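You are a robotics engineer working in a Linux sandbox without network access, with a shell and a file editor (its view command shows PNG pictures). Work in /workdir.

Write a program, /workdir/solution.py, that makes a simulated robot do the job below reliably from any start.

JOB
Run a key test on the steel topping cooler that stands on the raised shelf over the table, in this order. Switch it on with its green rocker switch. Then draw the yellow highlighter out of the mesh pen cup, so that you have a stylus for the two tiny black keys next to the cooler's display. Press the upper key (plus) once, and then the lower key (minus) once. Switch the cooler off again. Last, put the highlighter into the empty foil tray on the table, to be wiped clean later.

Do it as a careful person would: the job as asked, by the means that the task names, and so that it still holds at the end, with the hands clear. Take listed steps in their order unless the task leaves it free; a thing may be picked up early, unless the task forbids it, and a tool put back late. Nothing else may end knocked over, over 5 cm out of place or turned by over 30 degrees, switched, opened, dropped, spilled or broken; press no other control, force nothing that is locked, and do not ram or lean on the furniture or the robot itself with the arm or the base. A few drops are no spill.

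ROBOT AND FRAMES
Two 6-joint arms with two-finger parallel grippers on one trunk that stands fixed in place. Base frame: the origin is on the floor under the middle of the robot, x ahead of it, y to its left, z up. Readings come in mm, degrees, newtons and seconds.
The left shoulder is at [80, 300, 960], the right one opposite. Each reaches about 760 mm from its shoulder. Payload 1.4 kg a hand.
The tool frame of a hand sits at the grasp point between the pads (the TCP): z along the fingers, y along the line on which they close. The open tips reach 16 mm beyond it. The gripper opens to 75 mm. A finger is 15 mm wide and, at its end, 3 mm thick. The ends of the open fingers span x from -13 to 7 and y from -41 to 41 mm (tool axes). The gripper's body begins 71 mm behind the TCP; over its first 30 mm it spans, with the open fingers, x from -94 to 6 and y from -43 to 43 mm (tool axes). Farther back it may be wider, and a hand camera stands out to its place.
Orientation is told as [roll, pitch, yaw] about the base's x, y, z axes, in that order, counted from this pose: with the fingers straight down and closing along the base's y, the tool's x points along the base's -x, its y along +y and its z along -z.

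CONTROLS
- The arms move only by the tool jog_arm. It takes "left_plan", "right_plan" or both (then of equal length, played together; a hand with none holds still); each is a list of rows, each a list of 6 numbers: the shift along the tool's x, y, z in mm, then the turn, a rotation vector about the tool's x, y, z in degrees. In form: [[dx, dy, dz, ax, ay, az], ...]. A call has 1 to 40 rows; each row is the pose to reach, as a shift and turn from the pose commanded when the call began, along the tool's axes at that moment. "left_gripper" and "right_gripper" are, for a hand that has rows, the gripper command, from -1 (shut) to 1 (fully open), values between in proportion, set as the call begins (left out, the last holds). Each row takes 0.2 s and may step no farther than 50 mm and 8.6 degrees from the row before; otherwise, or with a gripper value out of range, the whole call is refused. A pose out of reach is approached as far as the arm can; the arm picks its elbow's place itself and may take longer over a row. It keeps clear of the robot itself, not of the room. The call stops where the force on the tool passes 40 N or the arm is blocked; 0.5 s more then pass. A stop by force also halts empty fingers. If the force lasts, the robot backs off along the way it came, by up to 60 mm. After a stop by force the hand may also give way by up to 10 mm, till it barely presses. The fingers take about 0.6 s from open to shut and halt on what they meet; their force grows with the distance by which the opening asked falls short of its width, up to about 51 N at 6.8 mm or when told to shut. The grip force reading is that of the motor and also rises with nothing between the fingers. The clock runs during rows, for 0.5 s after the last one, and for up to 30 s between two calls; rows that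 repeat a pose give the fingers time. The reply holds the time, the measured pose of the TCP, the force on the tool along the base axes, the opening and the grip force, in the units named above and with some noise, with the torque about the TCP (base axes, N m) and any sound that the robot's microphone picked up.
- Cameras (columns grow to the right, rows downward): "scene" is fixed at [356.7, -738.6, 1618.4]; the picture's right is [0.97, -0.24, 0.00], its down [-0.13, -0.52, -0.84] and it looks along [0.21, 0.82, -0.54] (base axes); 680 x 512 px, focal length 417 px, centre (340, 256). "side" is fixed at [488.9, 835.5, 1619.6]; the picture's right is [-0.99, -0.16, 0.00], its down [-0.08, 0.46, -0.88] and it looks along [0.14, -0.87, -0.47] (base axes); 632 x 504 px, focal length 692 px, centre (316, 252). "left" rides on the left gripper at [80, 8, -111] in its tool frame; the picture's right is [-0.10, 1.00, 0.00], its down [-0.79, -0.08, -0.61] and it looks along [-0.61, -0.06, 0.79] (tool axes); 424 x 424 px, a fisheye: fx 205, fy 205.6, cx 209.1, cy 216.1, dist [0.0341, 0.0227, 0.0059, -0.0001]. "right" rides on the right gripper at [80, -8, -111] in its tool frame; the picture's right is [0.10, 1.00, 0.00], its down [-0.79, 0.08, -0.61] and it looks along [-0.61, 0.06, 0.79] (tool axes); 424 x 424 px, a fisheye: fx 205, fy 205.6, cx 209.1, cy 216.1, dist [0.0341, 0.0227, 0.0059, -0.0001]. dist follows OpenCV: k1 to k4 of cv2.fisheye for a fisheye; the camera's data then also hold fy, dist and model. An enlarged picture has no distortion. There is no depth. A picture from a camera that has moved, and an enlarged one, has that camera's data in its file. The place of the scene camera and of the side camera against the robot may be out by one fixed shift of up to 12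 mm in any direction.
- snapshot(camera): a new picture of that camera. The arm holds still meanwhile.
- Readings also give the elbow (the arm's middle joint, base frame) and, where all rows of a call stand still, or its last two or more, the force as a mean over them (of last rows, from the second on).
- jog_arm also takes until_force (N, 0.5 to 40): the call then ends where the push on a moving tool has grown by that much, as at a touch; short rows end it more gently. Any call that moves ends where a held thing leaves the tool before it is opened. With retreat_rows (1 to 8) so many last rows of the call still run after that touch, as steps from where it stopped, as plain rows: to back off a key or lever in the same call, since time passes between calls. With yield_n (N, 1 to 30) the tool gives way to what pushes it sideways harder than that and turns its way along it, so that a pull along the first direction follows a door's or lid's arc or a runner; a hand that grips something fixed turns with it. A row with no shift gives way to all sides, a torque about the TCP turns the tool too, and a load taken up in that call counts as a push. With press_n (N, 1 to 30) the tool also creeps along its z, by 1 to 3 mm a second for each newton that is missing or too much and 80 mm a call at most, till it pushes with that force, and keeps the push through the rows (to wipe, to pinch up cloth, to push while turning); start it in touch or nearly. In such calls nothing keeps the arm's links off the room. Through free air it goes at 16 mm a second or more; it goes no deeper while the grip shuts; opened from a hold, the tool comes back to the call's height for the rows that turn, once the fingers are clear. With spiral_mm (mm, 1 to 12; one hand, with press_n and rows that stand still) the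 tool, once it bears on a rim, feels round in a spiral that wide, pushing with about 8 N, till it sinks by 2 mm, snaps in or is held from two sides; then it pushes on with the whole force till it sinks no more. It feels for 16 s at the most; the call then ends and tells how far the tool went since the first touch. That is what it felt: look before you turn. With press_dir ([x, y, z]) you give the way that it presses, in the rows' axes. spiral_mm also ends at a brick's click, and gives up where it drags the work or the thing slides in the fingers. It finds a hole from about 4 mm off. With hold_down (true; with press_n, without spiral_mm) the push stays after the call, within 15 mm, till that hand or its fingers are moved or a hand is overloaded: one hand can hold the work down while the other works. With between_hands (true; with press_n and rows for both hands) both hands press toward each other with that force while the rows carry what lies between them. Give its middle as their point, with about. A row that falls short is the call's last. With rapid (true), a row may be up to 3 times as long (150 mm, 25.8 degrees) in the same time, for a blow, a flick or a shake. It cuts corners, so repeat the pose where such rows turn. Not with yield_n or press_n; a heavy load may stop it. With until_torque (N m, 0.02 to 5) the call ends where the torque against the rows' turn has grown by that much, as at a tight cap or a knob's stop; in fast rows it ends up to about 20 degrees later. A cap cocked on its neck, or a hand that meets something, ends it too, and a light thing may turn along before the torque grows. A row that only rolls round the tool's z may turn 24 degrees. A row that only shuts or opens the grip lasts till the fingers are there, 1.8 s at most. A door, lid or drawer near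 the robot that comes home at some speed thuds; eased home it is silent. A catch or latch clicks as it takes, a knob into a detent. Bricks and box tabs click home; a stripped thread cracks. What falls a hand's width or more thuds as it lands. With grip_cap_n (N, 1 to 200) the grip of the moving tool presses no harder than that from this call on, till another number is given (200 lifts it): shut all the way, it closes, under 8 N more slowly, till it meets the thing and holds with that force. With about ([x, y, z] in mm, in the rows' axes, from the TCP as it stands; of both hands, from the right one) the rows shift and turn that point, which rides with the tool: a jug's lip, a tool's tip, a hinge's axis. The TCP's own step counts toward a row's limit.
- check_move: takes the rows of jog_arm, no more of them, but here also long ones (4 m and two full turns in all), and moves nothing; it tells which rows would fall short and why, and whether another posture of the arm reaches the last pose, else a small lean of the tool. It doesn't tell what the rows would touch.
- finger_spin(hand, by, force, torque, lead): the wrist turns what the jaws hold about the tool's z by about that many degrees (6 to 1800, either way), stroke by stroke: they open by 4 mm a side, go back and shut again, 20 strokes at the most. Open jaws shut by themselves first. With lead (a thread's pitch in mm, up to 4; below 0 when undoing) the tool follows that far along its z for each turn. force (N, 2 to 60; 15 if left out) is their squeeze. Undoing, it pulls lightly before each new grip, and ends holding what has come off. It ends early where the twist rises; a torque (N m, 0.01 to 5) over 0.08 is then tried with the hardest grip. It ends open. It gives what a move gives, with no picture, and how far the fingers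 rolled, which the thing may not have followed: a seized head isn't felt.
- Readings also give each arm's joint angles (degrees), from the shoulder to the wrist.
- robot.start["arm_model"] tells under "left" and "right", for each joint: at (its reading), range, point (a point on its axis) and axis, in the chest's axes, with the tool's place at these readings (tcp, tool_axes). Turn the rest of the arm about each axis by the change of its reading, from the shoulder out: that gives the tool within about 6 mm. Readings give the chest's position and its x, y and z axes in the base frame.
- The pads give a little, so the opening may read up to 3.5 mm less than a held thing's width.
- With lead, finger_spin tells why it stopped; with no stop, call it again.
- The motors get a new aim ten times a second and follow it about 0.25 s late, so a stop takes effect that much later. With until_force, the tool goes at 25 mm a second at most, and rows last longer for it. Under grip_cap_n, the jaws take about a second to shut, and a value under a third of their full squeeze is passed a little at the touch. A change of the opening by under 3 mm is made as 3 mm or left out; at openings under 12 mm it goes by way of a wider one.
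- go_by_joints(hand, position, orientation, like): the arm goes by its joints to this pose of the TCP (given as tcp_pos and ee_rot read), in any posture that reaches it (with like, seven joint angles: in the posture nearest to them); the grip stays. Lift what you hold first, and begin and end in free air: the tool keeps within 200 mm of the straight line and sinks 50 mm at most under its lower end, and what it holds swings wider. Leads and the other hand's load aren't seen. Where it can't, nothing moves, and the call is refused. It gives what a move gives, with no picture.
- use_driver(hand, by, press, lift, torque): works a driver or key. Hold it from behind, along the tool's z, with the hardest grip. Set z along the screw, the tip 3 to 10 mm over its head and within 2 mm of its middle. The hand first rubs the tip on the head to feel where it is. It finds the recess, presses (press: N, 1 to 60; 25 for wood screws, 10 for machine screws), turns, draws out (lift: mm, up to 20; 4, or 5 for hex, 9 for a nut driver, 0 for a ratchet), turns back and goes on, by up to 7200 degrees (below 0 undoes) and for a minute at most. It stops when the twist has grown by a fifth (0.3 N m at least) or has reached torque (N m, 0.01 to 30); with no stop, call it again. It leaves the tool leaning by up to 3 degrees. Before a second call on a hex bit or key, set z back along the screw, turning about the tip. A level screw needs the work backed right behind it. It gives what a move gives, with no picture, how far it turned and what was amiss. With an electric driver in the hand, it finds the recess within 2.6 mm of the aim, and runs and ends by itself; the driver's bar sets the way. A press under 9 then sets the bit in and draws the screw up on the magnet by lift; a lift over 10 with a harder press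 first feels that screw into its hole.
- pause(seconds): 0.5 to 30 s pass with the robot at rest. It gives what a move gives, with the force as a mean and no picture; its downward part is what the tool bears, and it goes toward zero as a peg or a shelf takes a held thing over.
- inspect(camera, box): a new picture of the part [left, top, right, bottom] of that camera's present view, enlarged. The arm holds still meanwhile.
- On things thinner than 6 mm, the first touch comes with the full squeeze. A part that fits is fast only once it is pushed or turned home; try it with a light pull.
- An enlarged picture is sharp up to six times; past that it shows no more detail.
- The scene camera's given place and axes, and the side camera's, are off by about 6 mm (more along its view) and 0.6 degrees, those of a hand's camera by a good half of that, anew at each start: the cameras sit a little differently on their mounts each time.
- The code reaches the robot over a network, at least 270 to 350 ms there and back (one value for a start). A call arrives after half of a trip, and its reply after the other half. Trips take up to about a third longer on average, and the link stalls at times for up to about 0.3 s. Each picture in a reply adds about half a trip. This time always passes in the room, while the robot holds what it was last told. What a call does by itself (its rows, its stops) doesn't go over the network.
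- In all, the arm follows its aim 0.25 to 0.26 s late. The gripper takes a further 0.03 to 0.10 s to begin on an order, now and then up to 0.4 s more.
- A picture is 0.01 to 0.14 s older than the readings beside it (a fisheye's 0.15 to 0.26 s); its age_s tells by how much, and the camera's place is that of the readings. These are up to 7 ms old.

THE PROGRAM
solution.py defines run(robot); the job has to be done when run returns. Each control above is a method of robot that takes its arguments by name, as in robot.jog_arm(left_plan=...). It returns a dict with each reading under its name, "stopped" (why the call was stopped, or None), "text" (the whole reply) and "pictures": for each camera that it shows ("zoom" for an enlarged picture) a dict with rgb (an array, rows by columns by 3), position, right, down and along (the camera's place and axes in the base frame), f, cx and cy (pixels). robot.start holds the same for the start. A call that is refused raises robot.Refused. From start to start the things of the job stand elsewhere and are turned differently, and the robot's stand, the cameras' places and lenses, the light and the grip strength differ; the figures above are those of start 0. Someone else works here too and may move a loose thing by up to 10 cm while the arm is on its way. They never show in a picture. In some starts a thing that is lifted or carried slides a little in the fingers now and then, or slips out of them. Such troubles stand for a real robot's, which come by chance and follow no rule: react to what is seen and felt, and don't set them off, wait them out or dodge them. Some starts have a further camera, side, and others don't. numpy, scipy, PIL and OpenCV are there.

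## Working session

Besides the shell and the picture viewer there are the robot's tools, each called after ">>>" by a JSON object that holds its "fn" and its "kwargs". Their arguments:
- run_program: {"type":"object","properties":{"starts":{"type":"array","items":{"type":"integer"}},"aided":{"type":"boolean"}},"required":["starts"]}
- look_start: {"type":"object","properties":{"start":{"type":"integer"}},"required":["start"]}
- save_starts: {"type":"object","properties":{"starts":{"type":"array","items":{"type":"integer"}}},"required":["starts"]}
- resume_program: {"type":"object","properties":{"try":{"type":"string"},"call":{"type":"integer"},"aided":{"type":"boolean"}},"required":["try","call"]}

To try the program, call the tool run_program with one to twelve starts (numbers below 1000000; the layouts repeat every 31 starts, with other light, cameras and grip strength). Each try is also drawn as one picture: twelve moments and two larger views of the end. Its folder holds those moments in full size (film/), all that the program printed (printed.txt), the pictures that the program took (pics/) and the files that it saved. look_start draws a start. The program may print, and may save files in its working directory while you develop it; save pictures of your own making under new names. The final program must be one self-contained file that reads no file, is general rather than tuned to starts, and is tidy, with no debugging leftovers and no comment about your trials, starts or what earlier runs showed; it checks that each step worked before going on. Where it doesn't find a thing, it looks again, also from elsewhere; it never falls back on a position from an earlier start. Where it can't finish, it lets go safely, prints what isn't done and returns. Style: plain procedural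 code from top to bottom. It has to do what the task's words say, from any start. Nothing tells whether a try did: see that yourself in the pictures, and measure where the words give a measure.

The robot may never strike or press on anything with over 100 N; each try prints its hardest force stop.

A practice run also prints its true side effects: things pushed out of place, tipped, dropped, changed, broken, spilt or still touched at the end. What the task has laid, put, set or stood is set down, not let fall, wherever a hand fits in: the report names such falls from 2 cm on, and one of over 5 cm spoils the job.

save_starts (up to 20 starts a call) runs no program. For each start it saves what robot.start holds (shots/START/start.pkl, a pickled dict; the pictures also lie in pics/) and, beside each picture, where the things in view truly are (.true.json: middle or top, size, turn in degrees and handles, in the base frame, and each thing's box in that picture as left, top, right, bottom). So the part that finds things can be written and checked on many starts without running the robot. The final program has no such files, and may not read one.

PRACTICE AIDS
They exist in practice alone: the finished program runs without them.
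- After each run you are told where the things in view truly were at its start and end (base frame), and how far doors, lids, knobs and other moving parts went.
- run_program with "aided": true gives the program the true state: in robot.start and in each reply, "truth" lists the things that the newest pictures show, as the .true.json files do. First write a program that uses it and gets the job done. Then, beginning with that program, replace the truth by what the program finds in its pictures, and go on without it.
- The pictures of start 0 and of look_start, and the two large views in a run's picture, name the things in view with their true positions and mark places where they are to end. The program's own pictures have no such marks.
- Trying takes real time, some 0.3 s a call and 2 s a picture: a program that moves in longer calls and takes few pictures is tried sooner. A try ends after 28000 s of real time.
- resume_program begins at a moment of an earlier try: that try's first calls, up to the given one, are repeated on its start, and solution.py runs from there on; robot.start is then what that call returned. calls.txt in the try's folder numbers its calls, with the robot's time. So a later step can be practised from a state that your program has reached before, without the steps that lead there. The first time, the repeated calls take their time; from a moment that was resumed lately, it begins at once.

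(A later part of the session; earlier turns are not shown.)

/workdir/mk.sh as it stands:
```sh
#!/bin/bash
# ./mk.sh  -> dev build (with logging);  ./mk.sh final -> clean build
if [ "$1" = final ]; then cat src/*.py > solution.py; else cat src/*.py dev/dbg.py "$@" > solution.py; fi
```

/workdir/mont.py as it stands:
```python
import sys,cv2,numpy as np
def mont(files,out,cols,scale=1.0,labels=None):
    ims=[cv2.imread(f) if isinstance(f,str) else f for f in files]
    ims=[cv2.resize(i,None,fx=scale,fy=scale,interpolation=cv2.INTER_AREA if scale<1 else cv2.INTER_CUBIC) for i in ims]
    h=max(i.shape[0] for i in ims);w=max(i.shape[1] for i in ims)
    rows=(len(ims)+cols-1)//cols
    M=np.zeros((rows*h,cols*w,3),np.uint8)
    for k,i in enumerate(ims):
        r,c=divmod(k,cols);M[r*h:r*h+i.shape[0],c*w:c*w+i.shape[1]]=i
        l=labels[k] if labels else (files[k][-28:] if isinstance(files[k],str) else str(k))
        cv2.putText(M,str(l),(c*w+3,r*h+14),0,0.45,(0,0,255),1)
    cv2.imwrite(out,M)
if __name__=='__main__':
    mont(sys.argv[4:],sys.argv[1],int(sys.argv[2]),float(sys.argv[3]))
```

```bash
cd /workdir; cat dev/dbg.py; cat dev/e7.py; ls; ls runs 2>/dev/null | tail -30
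```

```text
# ---- dev only
import pickle, time, sys
np.set_printoptions(suppress=True, linewidth=200, precision=1)
LOG = []; TRUTH = {}; TRACE = []
def say(*a):
    TRACE.append(' '.join(str(x) for x in a))
def _who(n=2):
    f = sys._getframe(n); out = []
    while f and f.f_code.co_name != 'run':
        if not f.f_code.co_name.startswith(('_', '<')): out.append(f.f_code.co_name)
        f = f.f_back
    return '<'.join(dict.fromkeys(out[:4]))
_photograph = photograph
def photograph(rig, camera, *a, **k):
    p = _photograph(rig, camera, *a, **k)
    
    if not _who().startswith('sight_panel<press'): say('  pic', len(LOG), camera, _who())
    else: say('  pic', len(LOG))
    LOG.append((sys._getframe(1).f_code.co_name, dict(pictures={camera: p}, rig={k: (dict(v) if k in HANDS else v) for k, v in rig.items() if k not in ('robot', 'reading')}, reading={k: v for k, v in rig['reading'].items() if k != 'pictures'})))
    return p
_jog = jog
def jog(rig, hand, rows, width=None, **options):
    r = _jog(rig, hand, rows, width, **options)
    extra = [l for l in r['text'].split('\n') if not l.startswith(('left_', 'right_', 'chest', 'clock', 'left joints', 'right joints', 'stops so far'))]
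    if extra or r['stopped']: say('!!! [%.0fs]' % r['clock'], hand, extra, r['stopped'], _who())
    if width is not None: say('  fingers', hand, width, '->', opening(rig, hand))
    return r
_follow = follow
def follow(rig, hand, postures, *a, **k):
    _follow(rig, hand, postures, *a, **k)
    say('  [%.0fs]' % rig['reading']['clock'], hand, _who(), 'q', np.asarray(postures[-1]).round(), 'miss', tool_pose(rig, hand)[:3, 3] - forward(rig[hand], postures[-1])[:3, 3], 'spring', (100 * spring(rig, hand)).round().astype(int))
_fit_pen = fit_pen
def fit_pen(views, guess, sigma):
    r = _fit_pen(views, guess, sigma)
    say('    fit_pen', len(views), step_of(inv(guess) @ r[0]), '%.1f %.2f' % r[1:], r[0][:3, 3], 'tilt %.0f' % angle(r[0][:3, 2], UP))
    return r
_measure_grasp = measure_grasp
def measure_grasp(rig):
    r = _measure_grasp(rig); g = rig['grasp']
    say('    grasp', g[:3, 3], 'slant %.1f' % np.degrees(np.arctan2(g[0, 2], g[2, 2])), 'ends', carry(g, [0, 0, 59]), carry(g, [0, 0, -59]), 'w', opening(rig, rig['holder']), 'slid %.1f' % r); return r
def savelog():
    pickle.dump(LOG, open('log.pkl', 'wb')); open('trace.txt', 'w').write('\n'.join(TRACE) + '\n')
_search_tray = search_tray
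def search_tray(p, frame, spread):
    r = _search_tray(p, frame, spread); say('    tray', step_of(r[0])[[0, 1, 5]], 'moved', step_of(inv(frame) @ r[0])[[0, 1, 5]], '%.2f' % r[1]); return r
_command = command
def command(rig, hand, aims, *a):
    _command(rig, hand, aims, *a); f = sys._getframe(1)
    if f.f_code.co_name == 'press':
        L = f.f_locals; say('    stroke miss', L['miss'], 'force before %.1f' % L['force'], 'reading', np.array(rig['reading'][hand + '_ft_force']) @ L['panel'], 'q3 %.0f' % L['target'][2])
_plan_laying = plan_laying
def plan_laying(rig, floor, spread):
    c, T = _plan_laying(rig, floor, spread)
    say('    laying', rig['holder'], '%.1f' % c, *(() if T is None else ('tcp', (inv(floor) @ T[0])[:3, 3], (inv(floor) @ T[-1])[:3, 3], 'pitch %.0f %.0f' % tuple(angle(T[[0, -1], :3, 2], UP) - 90), 'rock %.0f' % (angle(T[-1, :3, 1], UP) - 90), inverse(rig[rig['holder']], T[-1])[0].round())))
    return c, T
_attempt = attempt
def attempt(rig, action, *a):
    say('=====', action.__name__, *a); r = _attempt(rig, action, *a)
    if action is get_ready: say('panel', step_of(rig['panel']), len(rig['sights']), [(np.r_[rig[h]['offsets'], rig[h]['mount_error'], rig[h]['foot_error']], len(rig[h]['fingertips'])) for h in HANDS])
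    return r
_print = print
def print(*a, **k):
    say('#####', *a); _print(*a, **k)
_run = run
def run(robot):
    try: _run(robot)
    finally: savelog()

# ---- dev only: open the fingers on the way to exercise the recovery
_follow2 = follow
DROP = dict(n=0, at=None)
def follow(rig, hand, postures, *a, **k):
    if DROP['at'] is None:
        DROP['rnd'] = np.random.default_rng(int(abs(sum(rig['robot'].start['left_tcp_pos'])) * 10) + 1); DROP['at'] = DROP['rnd'].integers(1, 3); DROP['left'] = 2
    far = length(forward(rig[hand], postures[-1])[:3, 3] - tool_pose(rig, hand)[:3, 3]) > 90
    if rig['holder'] == hand and far and DROP['left'] and not rig['setbacks']:
        DROP['n'] += 1
        if DROP['n'] >= DROP['at']:
            DROP['left'] -= 1; DROP['n'] = 0; DROP['at'] = DROP['rnd'].integers(1, 3)
            q = joints(rig, hand)
            _follow2(rig, hand, [q + (postures[0] - q) * DROP['rnd'].uniform(0.2, 0.9)] if len(postures) < 3 else postures[:len(postures) * 2 // 3])
            set_fingers(rig, hand, 40); set_fingers(rig, hand, 0); print('(test drop in', _who(), ')'); check_hold(rig)
    _follow2(rig, hand, postures, *a, **k)
bak
dev
e1.py
e2.py
ed.py
lv.py
mk.sh
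mont.py
pics
pv.py
reach.py
runs
shots
solution.py
src
start0
summ.py
t1.py
t10.py
t11.py
t12.py
t13.py
t14.py
t15.py
t16.py
t17.py
t18.py
t18.sh
t19.py
t2.py
t20.py
t21.py
t22.py
t3.py
t30.py
t31.py
t32.py
t33.py
t34.py
t35.py
t36.py
t37.py
t38.py
t39.py
t39.sh
t4.py
t40.py
t41.py
t42.py
t43.py
t5.py
t6.py
t7.py
t8.py
t9.py
tv.sh
v
013_start56
013_start90
014_start41
014_start43
014_start46
014_start47
014_start64
014_start65
014_start67
014_start68
014_start69
014_start70
015_start44
015_start48
015_start49
015_start50
015_start51
015_start53
015_start55
015_start57
015_start58
015_start60
015_start61
015_start62
017_start1
017_start12
017_start16
017_start2
017_start53
017_start58
```

```bash
cd /workdir && cp -r src bak/src018 && ./mk.sh final && python -c "import solution"
```

```text
(no output)
```

>>> {"fn": "run_program", "kwargs": {"starts": [84,89]}}

```text
start 84: the program ran to its end; ended at 285 s after 176 calls; force stops 0; side effects: none; picture: runs/018_start84/film.png
truly, at the start (base frame, mm): topping cooler power switch middle [419.0, 685.0, 1250.0], turned to -7.0 degrees (shut -7.0, open 7.0); highlighter middle [475.0, 335.0, 914.0], turned 44.0 degrees; topping cooler warmer key middle [438.0, 661.0, 1210.0], slid to -0.0 (shut 0.0, open 2.0); topping cooler colder key middle [438.0, 661.0, 1191.0], slid to -0.0 (shut 0.0, open 2.0); foil tray middle [667.0, 259.0, 871.0], turned 150.0 degrees; mesh pen cup middle [483.0, 346.0, 899.0], turned 44.0 degrees
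truly, at the end (base frame, mm): topping cooler power switch middle [419.0, 685.0, 1250.0], turned to -7.0 degrees (shut -7.0, open 7.0); highlighter middle [668.0, 259.0, 866.0], turned 88.0 degrees; topping cooler warmer key middle [438.0, 661.0, 1210.0], slid to -0.0 (shut 0.0, open 2.0); topping cooler colder key middle [438.0, 661.0, 1191.0], slid to -0.0 (shut 0.0, open 2.0); foil tray middle [670.0, 256.0, 871.0], turned 150.0 degrees; mesh pen cup middle [483.0, 346.0, 899.0], turned 44.0 degrees; pan divider bar middle [383.0, 693.0, 1115.0], turned 44.0 degrees
truly, parts that move: topping cooler power switch turns from -7 (shut) to 7 (open) degrees: -7 at the start, -7 to 7 on the way, -7 at the end; topping cooler warmer key slides from 0 (shut) to 2 (open) mm: -0 at the start, -0 to 2 on the way, -0 at the end; topping cooler colder key slides from 0 (shut) to 2 (open) mm: -0 at the start, -0 to 2 on the way, -0 at the end; desk fan speed dial turns from 0 (shut) to 180 (open) degrees: 0 at the start, 0 to 0 on the way, 0 at the end; tape roll turns from 0 (shut) to 360 (open) degrees: -0 at the start, -0 to -0 on the way, -0 at the end; tray sealer head turns from 0 (shut) to 62 (open) degrees: -0 at the start, -0 to -0 on the way, -0 at the end

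start 89: the program ran to its end; ended at 288 s after 177 calls; force stops 0; side effects: none; picture: runs/018_start89/film.png
truly, at the start (base frame, mm): topping cooler power switch middle [473.0, 654.0, 1250.0], turned to -7.0 degrees (shut -7.0, open 7.0); highlighter middle [498.0, 300.0, 914.0], turned 39.0 degrees; foil tray middle [660.0, 223.0, 871.0], turned -56.0 degrees; mesh pen cup middle [507.0, 310.0, 899.0], turned 39.0 degrees; pan divider bar middle [437.0, 665.0, 1115.0], turned 39.0 degrees
truly, at the end (base frame, mm): topping cooler power switch middle [473.0, 654.0, 1250.0], turned to -7.0 degrees (shut -7.0, open 7.0); highlighter middle [659.0, 224.0, 866.0], turned 133.0 degrees; topping cooler warmer key middle [490.0, 628.0, 1210.0], slid to -0.0 (shut 0.0, open 2.0); topping cooler colder key middle [490.0, 628.0, 1191.0], slid to -0.0 (shut 0.0, open 2.0); foil tray middle [667.0, 214.0, 871.0], turned -56.0 degrees; mesh pen cup middle [506.0, 309.0, 899.0], turned 39.0 degrees; pan divider bar middle [437.0, 665.0, 1115.0], turned 39.0 degrees; spice shaker middle [605.0, 606.0, 1415.0], turned -13.0 degrees
truly, parts that move: topping cooler power switch turns from -7 (shut) to 7 (open) degrees: -7 at the start, -7 to 7 on the way, -7 at the end; topping cooler warmer key slides from 0 (shut) to 2 (open) mm: -0 at the start, -0 to 2 on the way, -0 at the end; topping cooler colder key slides from 0 (shut) to 2 (open) mm: -0 at the start, -0 to 2 on the way, -0 at the end; desk fan speed dial turns from 0 (shut) to 180 (open) degrees: 0 at the start, 0 to 0 on the way, 0 at the end; tape roll turns from 0 (shut) to 360 (open) degrees: -0 at the start, -0 to -0 on the way, -0 at the end
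```

View /workdir/runs/018_start89/film.png

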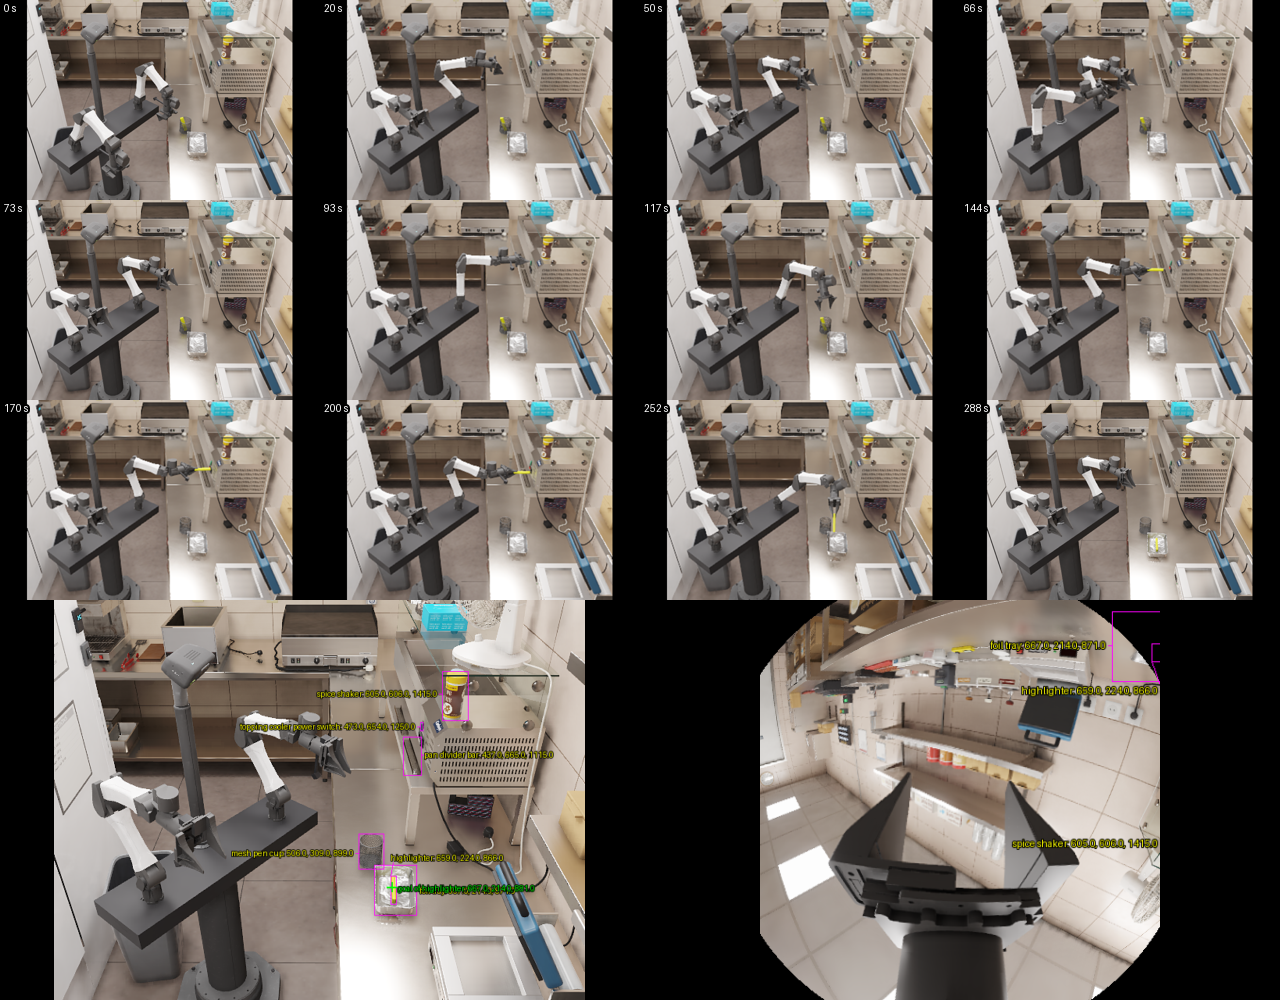

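```bash
cd /workdir && cat tv.sh ed.py lv.py pv.py t39.sh; cat runs/018_start8*/printed.txt; grep -n "#####\|=====" runs/017_start58/trace.txt | cut -c1-160
```

```text
# tv.sh RUN PATTERN N COUNT : trace from the Nth match on
awk "/$2/{n++} n>=$3" runs/$1/trace.txt | sed -E 's/ spring.*//; s/<attempt//; s/follow<//; s/ +/ /g; s/\.0? / /g' | grep -vE "^ pic [0-9]+$" | cut -c1-${5:-140} | head -$4
def sub(f,a,b):
    f='/workdir/src/'+f+'.py' if '/' not in f else f
    s=open(f).read(); assert s.count(a)==1,(f,a,s.count(a)); open(f,'w').write(s.replace(a,b))
def func(f,name,new):
    """replace a top-level function"""
    import re
    f='/workdir/src/'+f+'.py' if '/' not in f else f; s=open(f).read()
    a=s.index('def '+name+'('); m=re.search(r'\n\n\n(?=\S)',s[a:]); b=a+m.start()+1 if m else len(s)
    new=new.strip('\n')+'\n'
    s=s[:a]+new+s[b:] if new.strip() else (s[:a]+s[b+2:] if m else s[:a-2])
    open(f,'w').write(s)
# lv.py cols scale RUN:i,j,k RUN:l ...  -> v/a.png
import sys,pickle,cv2
from mont import mont
def pics(run):
    L=pickle.load(open(run+'/log.pkl','rb')); out=[]
    for i,(t,r) in enumerate(L):
        for c,p in (r.get('pictures') or {}).items(): out.append((i,t,c,p))
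    return out
if __name__=='__main__':
    cols=int(sys.argv[1]); sc=float(sys.argv[2]); P=[]
    for a in sys.argv[3:]:
        r,ks=a.split(':'); A=pics('runs/'+r); P+=[A[int(k)] for k in ks.split(',')]
    mont([p[3]['rgb'][:,:,::-1].copy() for p in P],'v/a.png',cols,sc,[f'{p[0]} {p[1]} {p[2]}' for p in P])
# pv.py cols RUN:i,j ... : view_pen outlines (red) and rig['pen'] / grasp model (blue)
from dev.replay import *
import solution as S
from mont import mont
ims=[];lab=[]
for a in sys.argv[2:]:
  run,ks=a.split(':')
  for i in map(int,ks.split(',')):
    rig,p=load(run,i); S.photograph=lambda *a,**k:p; hand=list(log(run)[i][1]['pictures'])[0]
    g=rig['pen'] if not rig['holder'] else tool_pose(rig,rig['holder'])@rig['grasp']
    im=cv2.resize(p['rgb'][:,:,::-1],None,fx=2,fy=2,interpolation=cv2.INTER_CUBIC)
    try:
        v=view_pen(rig,hand,g,70)
        for u in pixels(p,v[1]@p['pose'][:3,:3]): cv2.circle(im,tuple(np.round((u*2+.5)*8).astype(int)),16,(0,0,255),-1,cv2.LINE_AA,3)
    except Stuck as e: print(i,e)
    for u in pixels(p,carry(inv(p['pose'])@g,CORNERS*PEN_HALF)): cv2.circle(im,tuple(np.round((u*2+.5)*8).astype(int)),24,(255,0,0),-1,cv2.LINE_AA,3)
    ims.append(cv2.resize(im,(440,440),interpolation=cv2.INTER_AREA)); lab.append(f'{run} {i} {hand}')
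mont(ims,'v/a.png',int(sys.argv[1]),1,lab)
python3 t39.py $1 $(seq 0 15) > /tmp/a.txt & python3 t39.py $1 $(seq 16 30) > /tmp/b.txt; wait; cat /tmp/a.txt /tmp/b.txt
1:===== get_ready
44:===== switch True
69:===== take_stylus
98:===== press_key [ -4.  -29.5 -39.3]
103:##### (test drop in travel<press<press_key<attempt )
104:##### Setback: the highlighter slipped out of the fingers
142:##### Setback: the highlighter doesn't sit square in the fingers
227:===== press_key [ -4.  -29.5 -58.3]
261:===== switch False
294:===== put_in_tray
305:##### (test drop in travel<hover<put_in_tray<attempt )
306:##### Setback: the highlighter slipped out of the fingers
339:##### Setback: the highlighter isn't where it was
370:##### Setback: the highlighter isn't where it was
410:##### Setback: the highlighter isn't where it was
444:##### Setback: the highlighter isn't where it was
480:##### Setback: something is in the fingers' way
552:===== clear_hands
```

```bash
cd /workdir && sed -n '306,342p;444,552p' runs/017_start58/trace.txt | sed -E 's/ spring.*//; s/<attempt//; s/follow<//; s/ +/ /g; s/\.0? / /g' | cut -c1-130
```

```text
##### Setback: the highlighter slipped out of the fingers
 [382s] left travel<withdraw<back_off q [ -0 -35 118 17 90 0.] miss [-1.3 0.5 3.8]
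 pic 105 scene find_tray<put_in_tray
 tray [674.6 231.5 126 ] moved [ 4.8 -79.9 87 ] 0.75
 pic 106 scene sight_tray<find_tray<put_in_tray
 tray [676.7 231.1 126 ] moved [-1.5 -1.5 0 ] 0.83
 [389s] left travel<aim_camera<look_at_tray q [ -4 27 72 39 65 -24.] miss [ 0.2 -0.6 0.2]
 pic 107 left sight_tray<look_at_tray<lies_in_tray<put_in_tray
 tray [654.3 226.7 124.5] moved [ 9.5 20.8 -1.5] 0.46
 pic 108 left lies_in_tray<put_in_tray
 [394s] left travel<withdraw<clear_hands q [ -0 -35 118 17 90 0.] miss [0.5 0.1 0.7]
 pic 109 scene find_pen<put_in_tray
 pic 110 scene find_pen<put_in_tray
 fit_pen 1 [ 1.7 0.2 0.2 -1.7 -0.2 0 ] 2.7 1.00 [621.4 144.4 913.7] tilt 17
 fit_pen 1 [ 0.2 -0.1 1.3 0 4 0 ] 1.9 1.00 [647.6 100.9 856.9] tilt 90
 fit_pen 1 [-2.7 0.7 -0.7 -1.5 0 0.1] 20.1 0.83 [644.4 104.9 864.7] tilt 90
 fingers left 75 -> 74.9
 [400s] left travel<aim_camera<pick_up q [ 7 35 59 47 59 -33.] miss [0.6 1.2 3.2]
 pic 111 left sight_pen<pick_up<put_in_tray
 [405s] left travel<aim_camera<pick_up q [ 32 38 53 50 122 34.] miss [ 0.6 -1.9 0.6]
 pic 112 left sight_pen<pick_up<put_in_tray
 fit_pen 2 [ 3.9 0.4 -1.8 0.1 4.9 -0.3] 25.1 0.93 [629.8 98.1 857.4] tilt 90
 fit_pen 2 [-10.7 7.8 2.7 -4.2 0.2 0.5] 65.2 0.51 [613.3 98.7 872.7] tilt 90
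 fit_pen 2 [ 20.7 -15.5 -10 18.6 26.5 -7.1] 24.3 0.92 [627.1 97 859.9] tilt 90
 pic 113 left sight_tray<pick_up<put_in_tray
 tray [657.6 227.3 127.5] moved [-1.3 -3.1 3 ] 0.62
 [411s] left travel<pick_up<put_in_tray q [ 14 54 27 72 52 -53.] miss [ 1 1.1 -2.9]
 fingers left 42 -> 41.8
 [417s] left glide<close_on_pen<pick_up q [ 4 59 38 63 48 -64.] miss [ 2.4 -2.1 2.7]
 pic 114 left sight_pen<view_pen<close_on_pen<pick_up
 fit_pen 3 [ 0.4 -2.4 1.8 -0.1 -0.2 1.7] 37.5 0.70 [627.5 95.2 857.5] tilt 89
 [420s] left glide<close_on_pen<pick_up q [ 6 59 45 53 49 -62.] miss [-0.9 2.8 -2.1]
 pic 115 left sight_pen<view_pen<close_on_pen<pick_up
##### Setback: the highlighter isn't where it was
 [423s] left glide<back_off q [ 2 55 43 64 48 -67.] miss [-1.9 -0.2 -2.7]
 [427s] left travel<withdraw<back_off q [ -0 -35 118 17 90 0.] miss [-1.6 0.4 1.9]
 pic 116 scene find_tray<put_in_tray
##### Setback: the highlighter isn't where it was
 [568s] left glide<back_off q [ 5 51 51 55 50 -61.] miss [-1.3 0.1 -2.9]
 [572s] left travel<withdraw<back_off q [ -0 -35 118 17 90 0.] miss [-3.5 0.6 3.6]
 pic 149 scene find_tray<put_in_tray
 tray [665.9 268.5 127.5] moved [ 21.3 -45.6 88.5] 0.73
 pic 150 scene sight_tray<find_tray<put_in_tray
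 tray [686.6 239 127.5] moved [-36 1.5 0 ] 0.81
 [579s] left travel<aim_camera<look_at_tray q [ 17 31 65 42 115 25.] miss [-0.8 0.4 -4.5]
 pic 151 left sight_tray<look_at_tray<lies_in_tray<put_in_tray
 tray [664.8 234.9 129 ] moved [10 19.8 1.5] 0.74
 pic 152 left lies_in_tray<put_in_tray
 [583s] left travel<withdraw<clear_hands q [ -0 -35 118 17 90 0.] miss [-0.2 -2.3 0 ]
 pic 153 scene find_pen<put_in_tray
 pic 154 scene find_pen<put_in_tray
 fit_pen 1 [ 2 0.3 0.3 -2 -2.4 -0 ] 2.9 1.00 [619.6 143 913.7] tilt 15
 fit_pen 1 [-0 0 1.3 0 -3.1 0 ] 1.4 1.00 [645.6 100.1 857 ] tilt 90
 fit_pen 1 [ 0.2 -0.8 1.2 0 -3 0 ] 4 1.00 [627 129.9 898.2] tilt 90
 fingers left 75 -> 74.9
 [590s] left travel<aim_camera<pick_up q [ 15 44 40 57 77 -15.] miss [ 0.2 -0.6 -0.8]
 pic 155 left sight_pen<pick_up<put_in_tray
 [593s] left travel<aim_camera<pick_up q [ 27 27 73 35 107 16.] miss [ 0.9 -0.3 -4.2]
 pic 156 left sight_pen<pick_up<put_in_tray
 fit_pen 2 [-4.8 -0.7 -2.2 0.3 -3.2 0.3] 15.2 1.00 [628.8 95.7 856.3] tilt 90
 fit_pen 2 [-6.9 3.4 -2.3 3.3 0.1 0.6] 51.4 0.53 [616.2 94.4 868.9] tilt 90
 fit_pen 2 [-15.4 -15 -16.9 21.1 -15.1 8.4] 13 1.00 [627.1 95.8 857.8] tilt 91
 pic 157 left sight_tray<pick_up<put_in_tray
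 tray [666.7 232.6 129 ] moved [-3 0 0.] 0.60
 [598s] left travel<pick_up<put_in_tray q [ 23 43 44 66 65 -46.] miss [ 0 -0 -0.2]
 fingers left 42 -> 41.8
 [605s] left glide<close_on_pen<pick_up q [ 8 64 25 72 59 -61.] miss [-0.2 0.8 0.3]
 pic 158 left sight_pen<view_pen<close_on_pen<pick_up
 fit_pen 3 [ 0.8 -0.6 -2.5 0.2 -0.1 -0.9] 11.6 0.92 [626.9 93.1 857.3] tilt 91
 [608s] left glide<close_on_pen<pick_up q [ 10 63 33 63 60 -59.] miss [ -2.5 1.2 -12.9]
 pic 159 left sight_pen<view_pen<close_on_pen<pick_up
 fit_pen 3 [ 2.1 0.5 0.5 0.1 -0.2 0.8] 14.2 0.93 [624.9 93.1 858.1] tilt 91
 [611s] left glide<close_on_pen<pick_up q [ 12 68 29 62 60 -57.] miss [-0.9 10.1 8.7]
##### Setback: something is in the fingers' way
 [614s] left glide<back_off q [ 8 60 30 70 60 -60.] miss [-0.3 0.4 -0 ]
 [618s] left travel<withdraw<back_off q [ -0 -35 118 17 90 0.] miss [-0.9 1.6 1.6]
 pic 160 scene find_tray<put_in_tray
 tray [691.6 245.7 -51 ] moved [ 27 -79.5 -90 ] 0.76
 pic 161 scene sight_tray<find_tray<put_in_tray
 tray [692.6 244.5 -51 ] moved [1.5 0 0 ] 0.81
 [625s] left travel<aim_camera<look_at_tray q [ 6 45 39 56 91 1.] miss [ 0.6 -0.7 -5.7]
 pic 162 left sight_tray<look_at_tray<lies_in_tray<put_in_tray
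 tray [672.7 238.1 -51 ] moved [ -7.5 -19.5 0 ] 0.63
 pic 163 left lies_in_tray<put_in_tray
 [630s] left travel<withdraw<clear_hands q [ -0 -35 118 17 90 0.] miss [-0.6 -2.3 1.8]
 pic 164 scene find_pen<put_in_tray
 pic 165 scene find_pen<put_in_tray
 fit_pen 1 [ 2 0.3 0.2 -2 -2.3 -0 ] 2.9 1.00 [619.6 142.9 913.6] tilt 15
 fit_pen 1 [-0 0.1 1.3 0 -3.2 0 ] 1.3 1.00 [645.5 100.2 857.1] tilt 90
 fit_pen 1 [ 0.1 -0.6 1.6 0 -3.1 0 ] 3.9 1.00 [627.1 129.7 898.4] tilt 90
 fingers left 75 -> 74.9
 [636s] left travel<aim_camera<pick_up q [17 42 44 54 84 -7.] miss [-0.4 -0.1 -2.2]
 pic 166 left sight_pen<pick_up<put_in_tray
 [639s] left travel<aim_camera<pick_up q [22 43 42 55 97 9.] miss [-2.1 -0.5 -3.4]
 pic 167 left sight_pen<pick_up<put_in_tray
 fit_pen 2 [ 4.3 -1.4 3 -0.5 -3.3 -0.3] 11.5 1.00 [628.6 94.7 855.6] tilt 90
 fit_pen 2 [-3 0.2 -2.9 3.2 0.1 0.1] 19.3 0.89 [620.1 94.8 865 ] tilt 90
 fit_pen 2 [-17.9 -14.6 -19.3 21.1 -15.3 8.8] 12.2 1.00 [627.2 94.9 857.2] tilt 91
 pic 168 left sight_tray<pick_up<put_in_tray
 tray [670.6 238.3 -51 ] moved [-1.5 -1.5 0 ] 0.62
 [643s] left travel<pick_up<put_in_tray q [21 41 52 47 82 -9.] miss [ 0.4 -0.8 -6.3]
 fingers left 62 -> 61.6
 [648s] left glide<close_on_pen<pick_up q [ 14 40 74 28 77 -15.] miss [-0.8 0.4 -2.4]
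 pic 169 left sight_pen<view_pen<close_on_pen<pick_up
 fit_pen 3 [ 2.8 -0.1 2 -0.4 -0.3 -0.3] 20.9 0.96 [631.9 93.5 855.5] tilt 89
 [651s] left glide<close_on_pen<pick_up q [ 14 46 68 27 77 -14.] miss [ 2.6 -2.8 2.6]
 pic 170 left sight_pen<view_pen<close_on_pen<pick_up
 fit_pen 3 [-2.3 1.1 1.7 -0.2 -0.4 -0.4] 18.9 1.00 [630.1 91.3 856.7] tilt 89
 [654s] left glide<close_on_pen<pick_up q [ 15 53 61 27 77 -14.] miss [1.2 1.6 9.1]
 pic 171 left sight_pen<view_pen<close_on_pen<pick_up
 fit_pen 3 [ 1.3 0.6 -0.1 0 0.2 -0.3] 27.7 0.90 [631.4 91.8 857.2] tilt 89
 [657s] left glide<close_on_pen<pick_up q [ 15 54 60 28 77 -13.] miss [0.2 0 8.4]
 pic 172 left sight_pen<view_pen<close_on_pen<pick_up
 fit_pen 3 [ 0.2 -0.1 -0.2 -0 0 -0.3] 25.4 0.91 [631.5 92 857.1] tilt 89
 [659s] left glide<close_on_pen<pick_up q [ 15 54 59 29 77 -13.] miss [1.3 1.6 8.6]
 pic 173 left sight_pen<view_pen<close_on_pen<pick_up
 fit_pen 3 [ 1.3 -0.1 -1.7 -0.2 -0.2 -0.3] 25.2 0.91 [632.4 94 856.9] tilt 89
 fingers left 0 -> 23.0
 [666s] left glide<pick_up<put_in_tray q [21 44 44 52 81 -9.] miss [ 2.5 -1.6 -10.9]
 pic 174 left sight_pen<view_pen<measure_grasp
 fit_pen 1 [-0.5 4.2 -4 1.4 0.8 0 ] 27.6 0.64 [593.8 70.5 984.7] tilt 92
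 grasp [-4.8 -0.2 15.4] slant -47.7 ends [-48.4 -2.8 55.1] [ 38.8 2.3 -24.2] w 23 slid 55.3
 pic 175 scene overlook_tray<put_in_tray
 tray [692.6 244.5 -51 ] moved [ 9 21 0.] 0.82
 [670s] left travel<aim_camera<look_at_tray q [ 7 36 53 51 91 1.] miss [-2.9 -0.4 -5.1]
 pic 176 left sight_tray<look_at_tray<put_in_tray
 tray [673.1 242.3 -51 ] moved [-1.5 4.5 0 ] 0.57
 laying left 3.3 tcp [-13.9 14.8 17.4] [-13.9 14.8 17.4] pitch 44 44 rock -18 [ 1 54 61 23 69 -47.]
 [674s] left travel<hover<put_in_tray q [ 1 49 37 51 69 -47.] miss [ 0 -1.5 -4.8]
 pic 177 scene overlook_tray<put_in_tray
 tray [683 256.9 -54 ] moved [-5.1 16.8 -3 ] 0.59
 pic 178 left sight_pen<view_pen<measure_grasp
 fit_pen 1 [ 0.2 -2.1 7.8 -0.9 0.1 0 ] 16.2 0.85 [672.7 247.8 993 ] tilt 88
 grasp [-9.2 0.2 22.2] slant -48.6 ends [-53.5 0.3 61.3] [ 35.1 0.1 -16.8] w 23 slid 9.2
 [679s] left glide<set_down<put_in_tray q [ 1 52 50 35 69 -47.] miss [-0.3 1.2 -1.6]
 [682s] left glide<set_down<put_in_tray q [ 1 54 61 23 69 -47.] miss [ 5.1 1.5 10.2]
 fingers left 0 -> 23.8
 [688s] left set_down<put_in_tray q [ 1 54 61 23 69 -47.] miss [ 5.1 -1.5 8.6]
 fingers left 37 -> 36.7
 [693s] left glide<set_down<put_in_tray q [ -2 42 73 24 68 -49.] miss [ 0 -0.2 -3.4]
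 [696s] left glide<set_down<put_in_tray q [ 1 50 37 51 69 -47.] miss [-0 -0.1 1.9]
 [699s] left travel<aim_camera<look_at_tray q [ 6 37 52 51 91 1.] miss [-1.5 0.2 -0.9]
 pic 179 left sight_tray<look_at_tray<lies_in_tray<put_in_tray
 tray [676.9 237.7 -51 ] moved [ 6 -0 0.] 0.65
 pic 180 left lies_in_tray<put_in_tray
===== clear_hands
```

```bash
cd /workdir && python lv.py 4 0.7 017_start58:111,114,115,159,166,169,172,174
```

```text
(no output)
```

View /workdir/v/a.png

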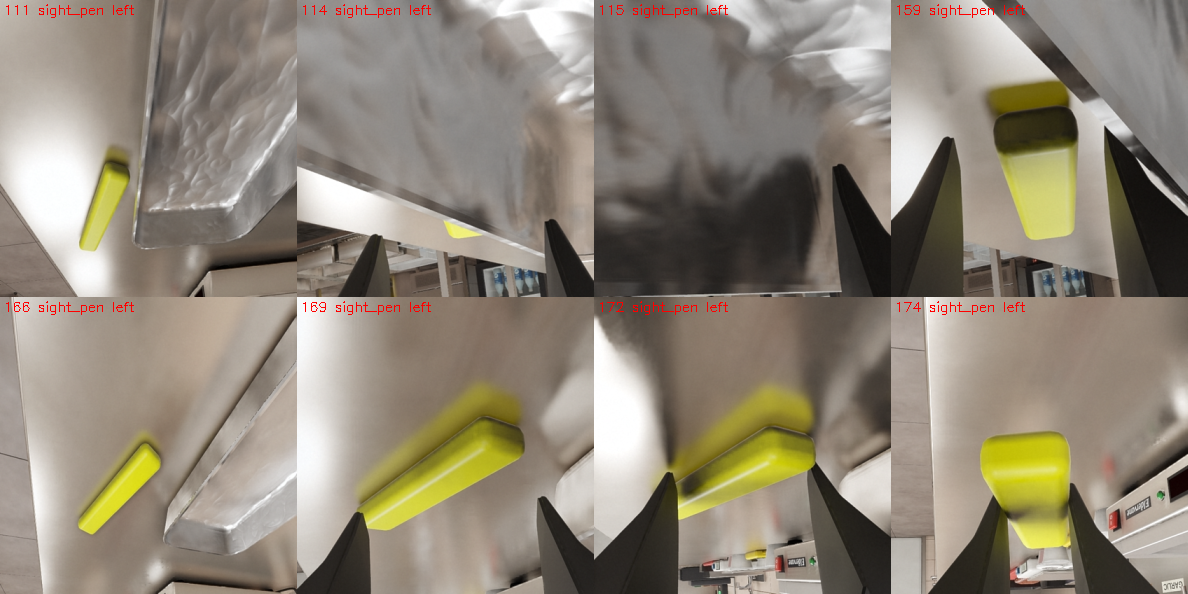

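```bash
cd /workdir && grep -n "#####\|=====" runs/014_start70/trace.txt | cut -c1-160; n=$(grep -n "slipped" runs/014_start70/trace.txt | head -1 | cut -d: -f1); sed -n "$((n-14)),$((n+14))p" runs/014_start70/trace.txt | sed -E 's/ spring.*//; s/<attempt//; s/follow<//; s/ +/ /g; s/\.0? / /g' | cut -c1-150; grep -h "slid" runs/01[345]_*/trace.txt | sed -E 's/.*slid //' | sort -n | tail -25 | tr '\n' ' '
```

```text
1:===== get_ready
50:===== switch True
87:===== take_stylus
117:===== press_key [ -4.  -29.5 -39.3]
143:===== press_key [ -4.  -29.5 -58.3]
169:===== switch False
200:===== put_in_tray
232:##### Setback: the highlighter slipped out of the fingers
256:##### Setback: the highlighter could not be measured
280:##### Setback: no grasp reaches the highlighter
304:##### Setback: the highlighter could not be measured
348:##### Setback: the fingers missed the highlighter
373:##### Setback: no grasp reaches the highlighter
397:##### Setback: no grasp reaches the highlighter
462:===== clear_hands
 [257s] right glide<close_on_pen<hand_over<put_in_tray q [ 20 25 95 -41 50 80.] miss [-0.4 -0.2 1.1]
 pic 87 right view_pen<close_on_pen<hand_over<put_in_tray
 fit_pen 1 [-1.1 -1.3 -2.3 -0.3 -0.4 0.3] 8 0.91 [ 535.5 60.1 1150.5] tilt 89
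 [259s] right glide<close_on_pen<hand_over<put_in_tray q [ 20 25 96 -42 50 80.] miss [-0 0.1 1.1]
 pic 88 right view_pen<close_on_pen<hand_over<put_in_tray
 fit_pen 1 [-0.5 0.5 0.6 0.3 0.1 -0.3] 6.9 0.95 [ 535.8 60.7 1151.1] tilt 89
 fingers right 0 -> 13.0
 fingers left 50 -> 50.0
 [266s] left glide<hand_over<put_in_tray q [ -2 17 112 -56 32 92.] miss [-1.2 -1.6 3.2]
 [270s] left travel<withdraw<hand_over<put_in_tray q [ -0 -35 118 17 90 0.] miss [-1.5 0.6 1.5]
 pic 89 right view_pen<measure_grasp<hand_over
 fit_pen 1 [ 25.6 1.3 -16 -0.3 -15.6 -0.2] 54 0.50 [ 510.1 47.4 1142.5] tilt 84
 grasp [36.1 1.3 18 ] slant 9.4 ends [45.7 1.6 76.2] [ 26.4 1.1 -40.2] w 13 slid 45.3
!!! [274s] right ['heard: thud, thud', 'stopped in row 12 (right hand): the held thing left the tool; the commanded pose is now the measured one'] sto
##### Setback: the highlighter slipped out of the fingers
 [278s] right travel<withdraw<back_off q [ 0 -35 118 17 90 0.] miss [-0.6 -0.5 2.2]
 pic 90 scene find_tray<put_in_tray
 tray [ 636 -252.4 42.1] moved [-13.5 -90.4 40.5] 0.47
 pic 91 scene sight_tray<find_tray<put_in_tray
 tray [ 632.6 -245.1 46.6] moved [2.4 7.7 4.5] 0.62
 [285s] right travel<aim_camera<look_at_tray<lies_in_tray q [ 7 23 73 44 91 1.] miss [1.1 0.4 0.2]
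 pic 92 right sight_tray<look_at_tray<lies_in_tray<put_in_tray
 tray [ 605 -243.8 46.6] moved [-18 21 -0.] 0.83
 pic 93 right lies_in_tray<put_in_tray
 [289s] right travel<withdraw<put_in_tray q [ 0 -35 118 17 90 0.] miss [-0.3 0.6 0.4]
 pic 94 scene find_pen<put_in_tray
 pic 95 scene find_pen<put_in_tray
 fit_pen 1 [-0.2 -1.1 0.9 1.4 -2.8 -1.7] 4.6 0.95 [ 502.4 -227.7 877.3] tilt 69
 fit_pen 1 [-3.5 7.7 0.8 11.4 5.4 -4.7] 13 0.92 [ 486.9 -194.3 909.1] tilt 47
7.2 7.3 7.5 7.5 7.6 7.6 7.7 7.8 7.9 8.3 8.3 8.4 8.4 8.4 8.4 8.7 8.9 9.1 9.4 9.6 10.3 11.8 15.4 19.7 45.3 
```

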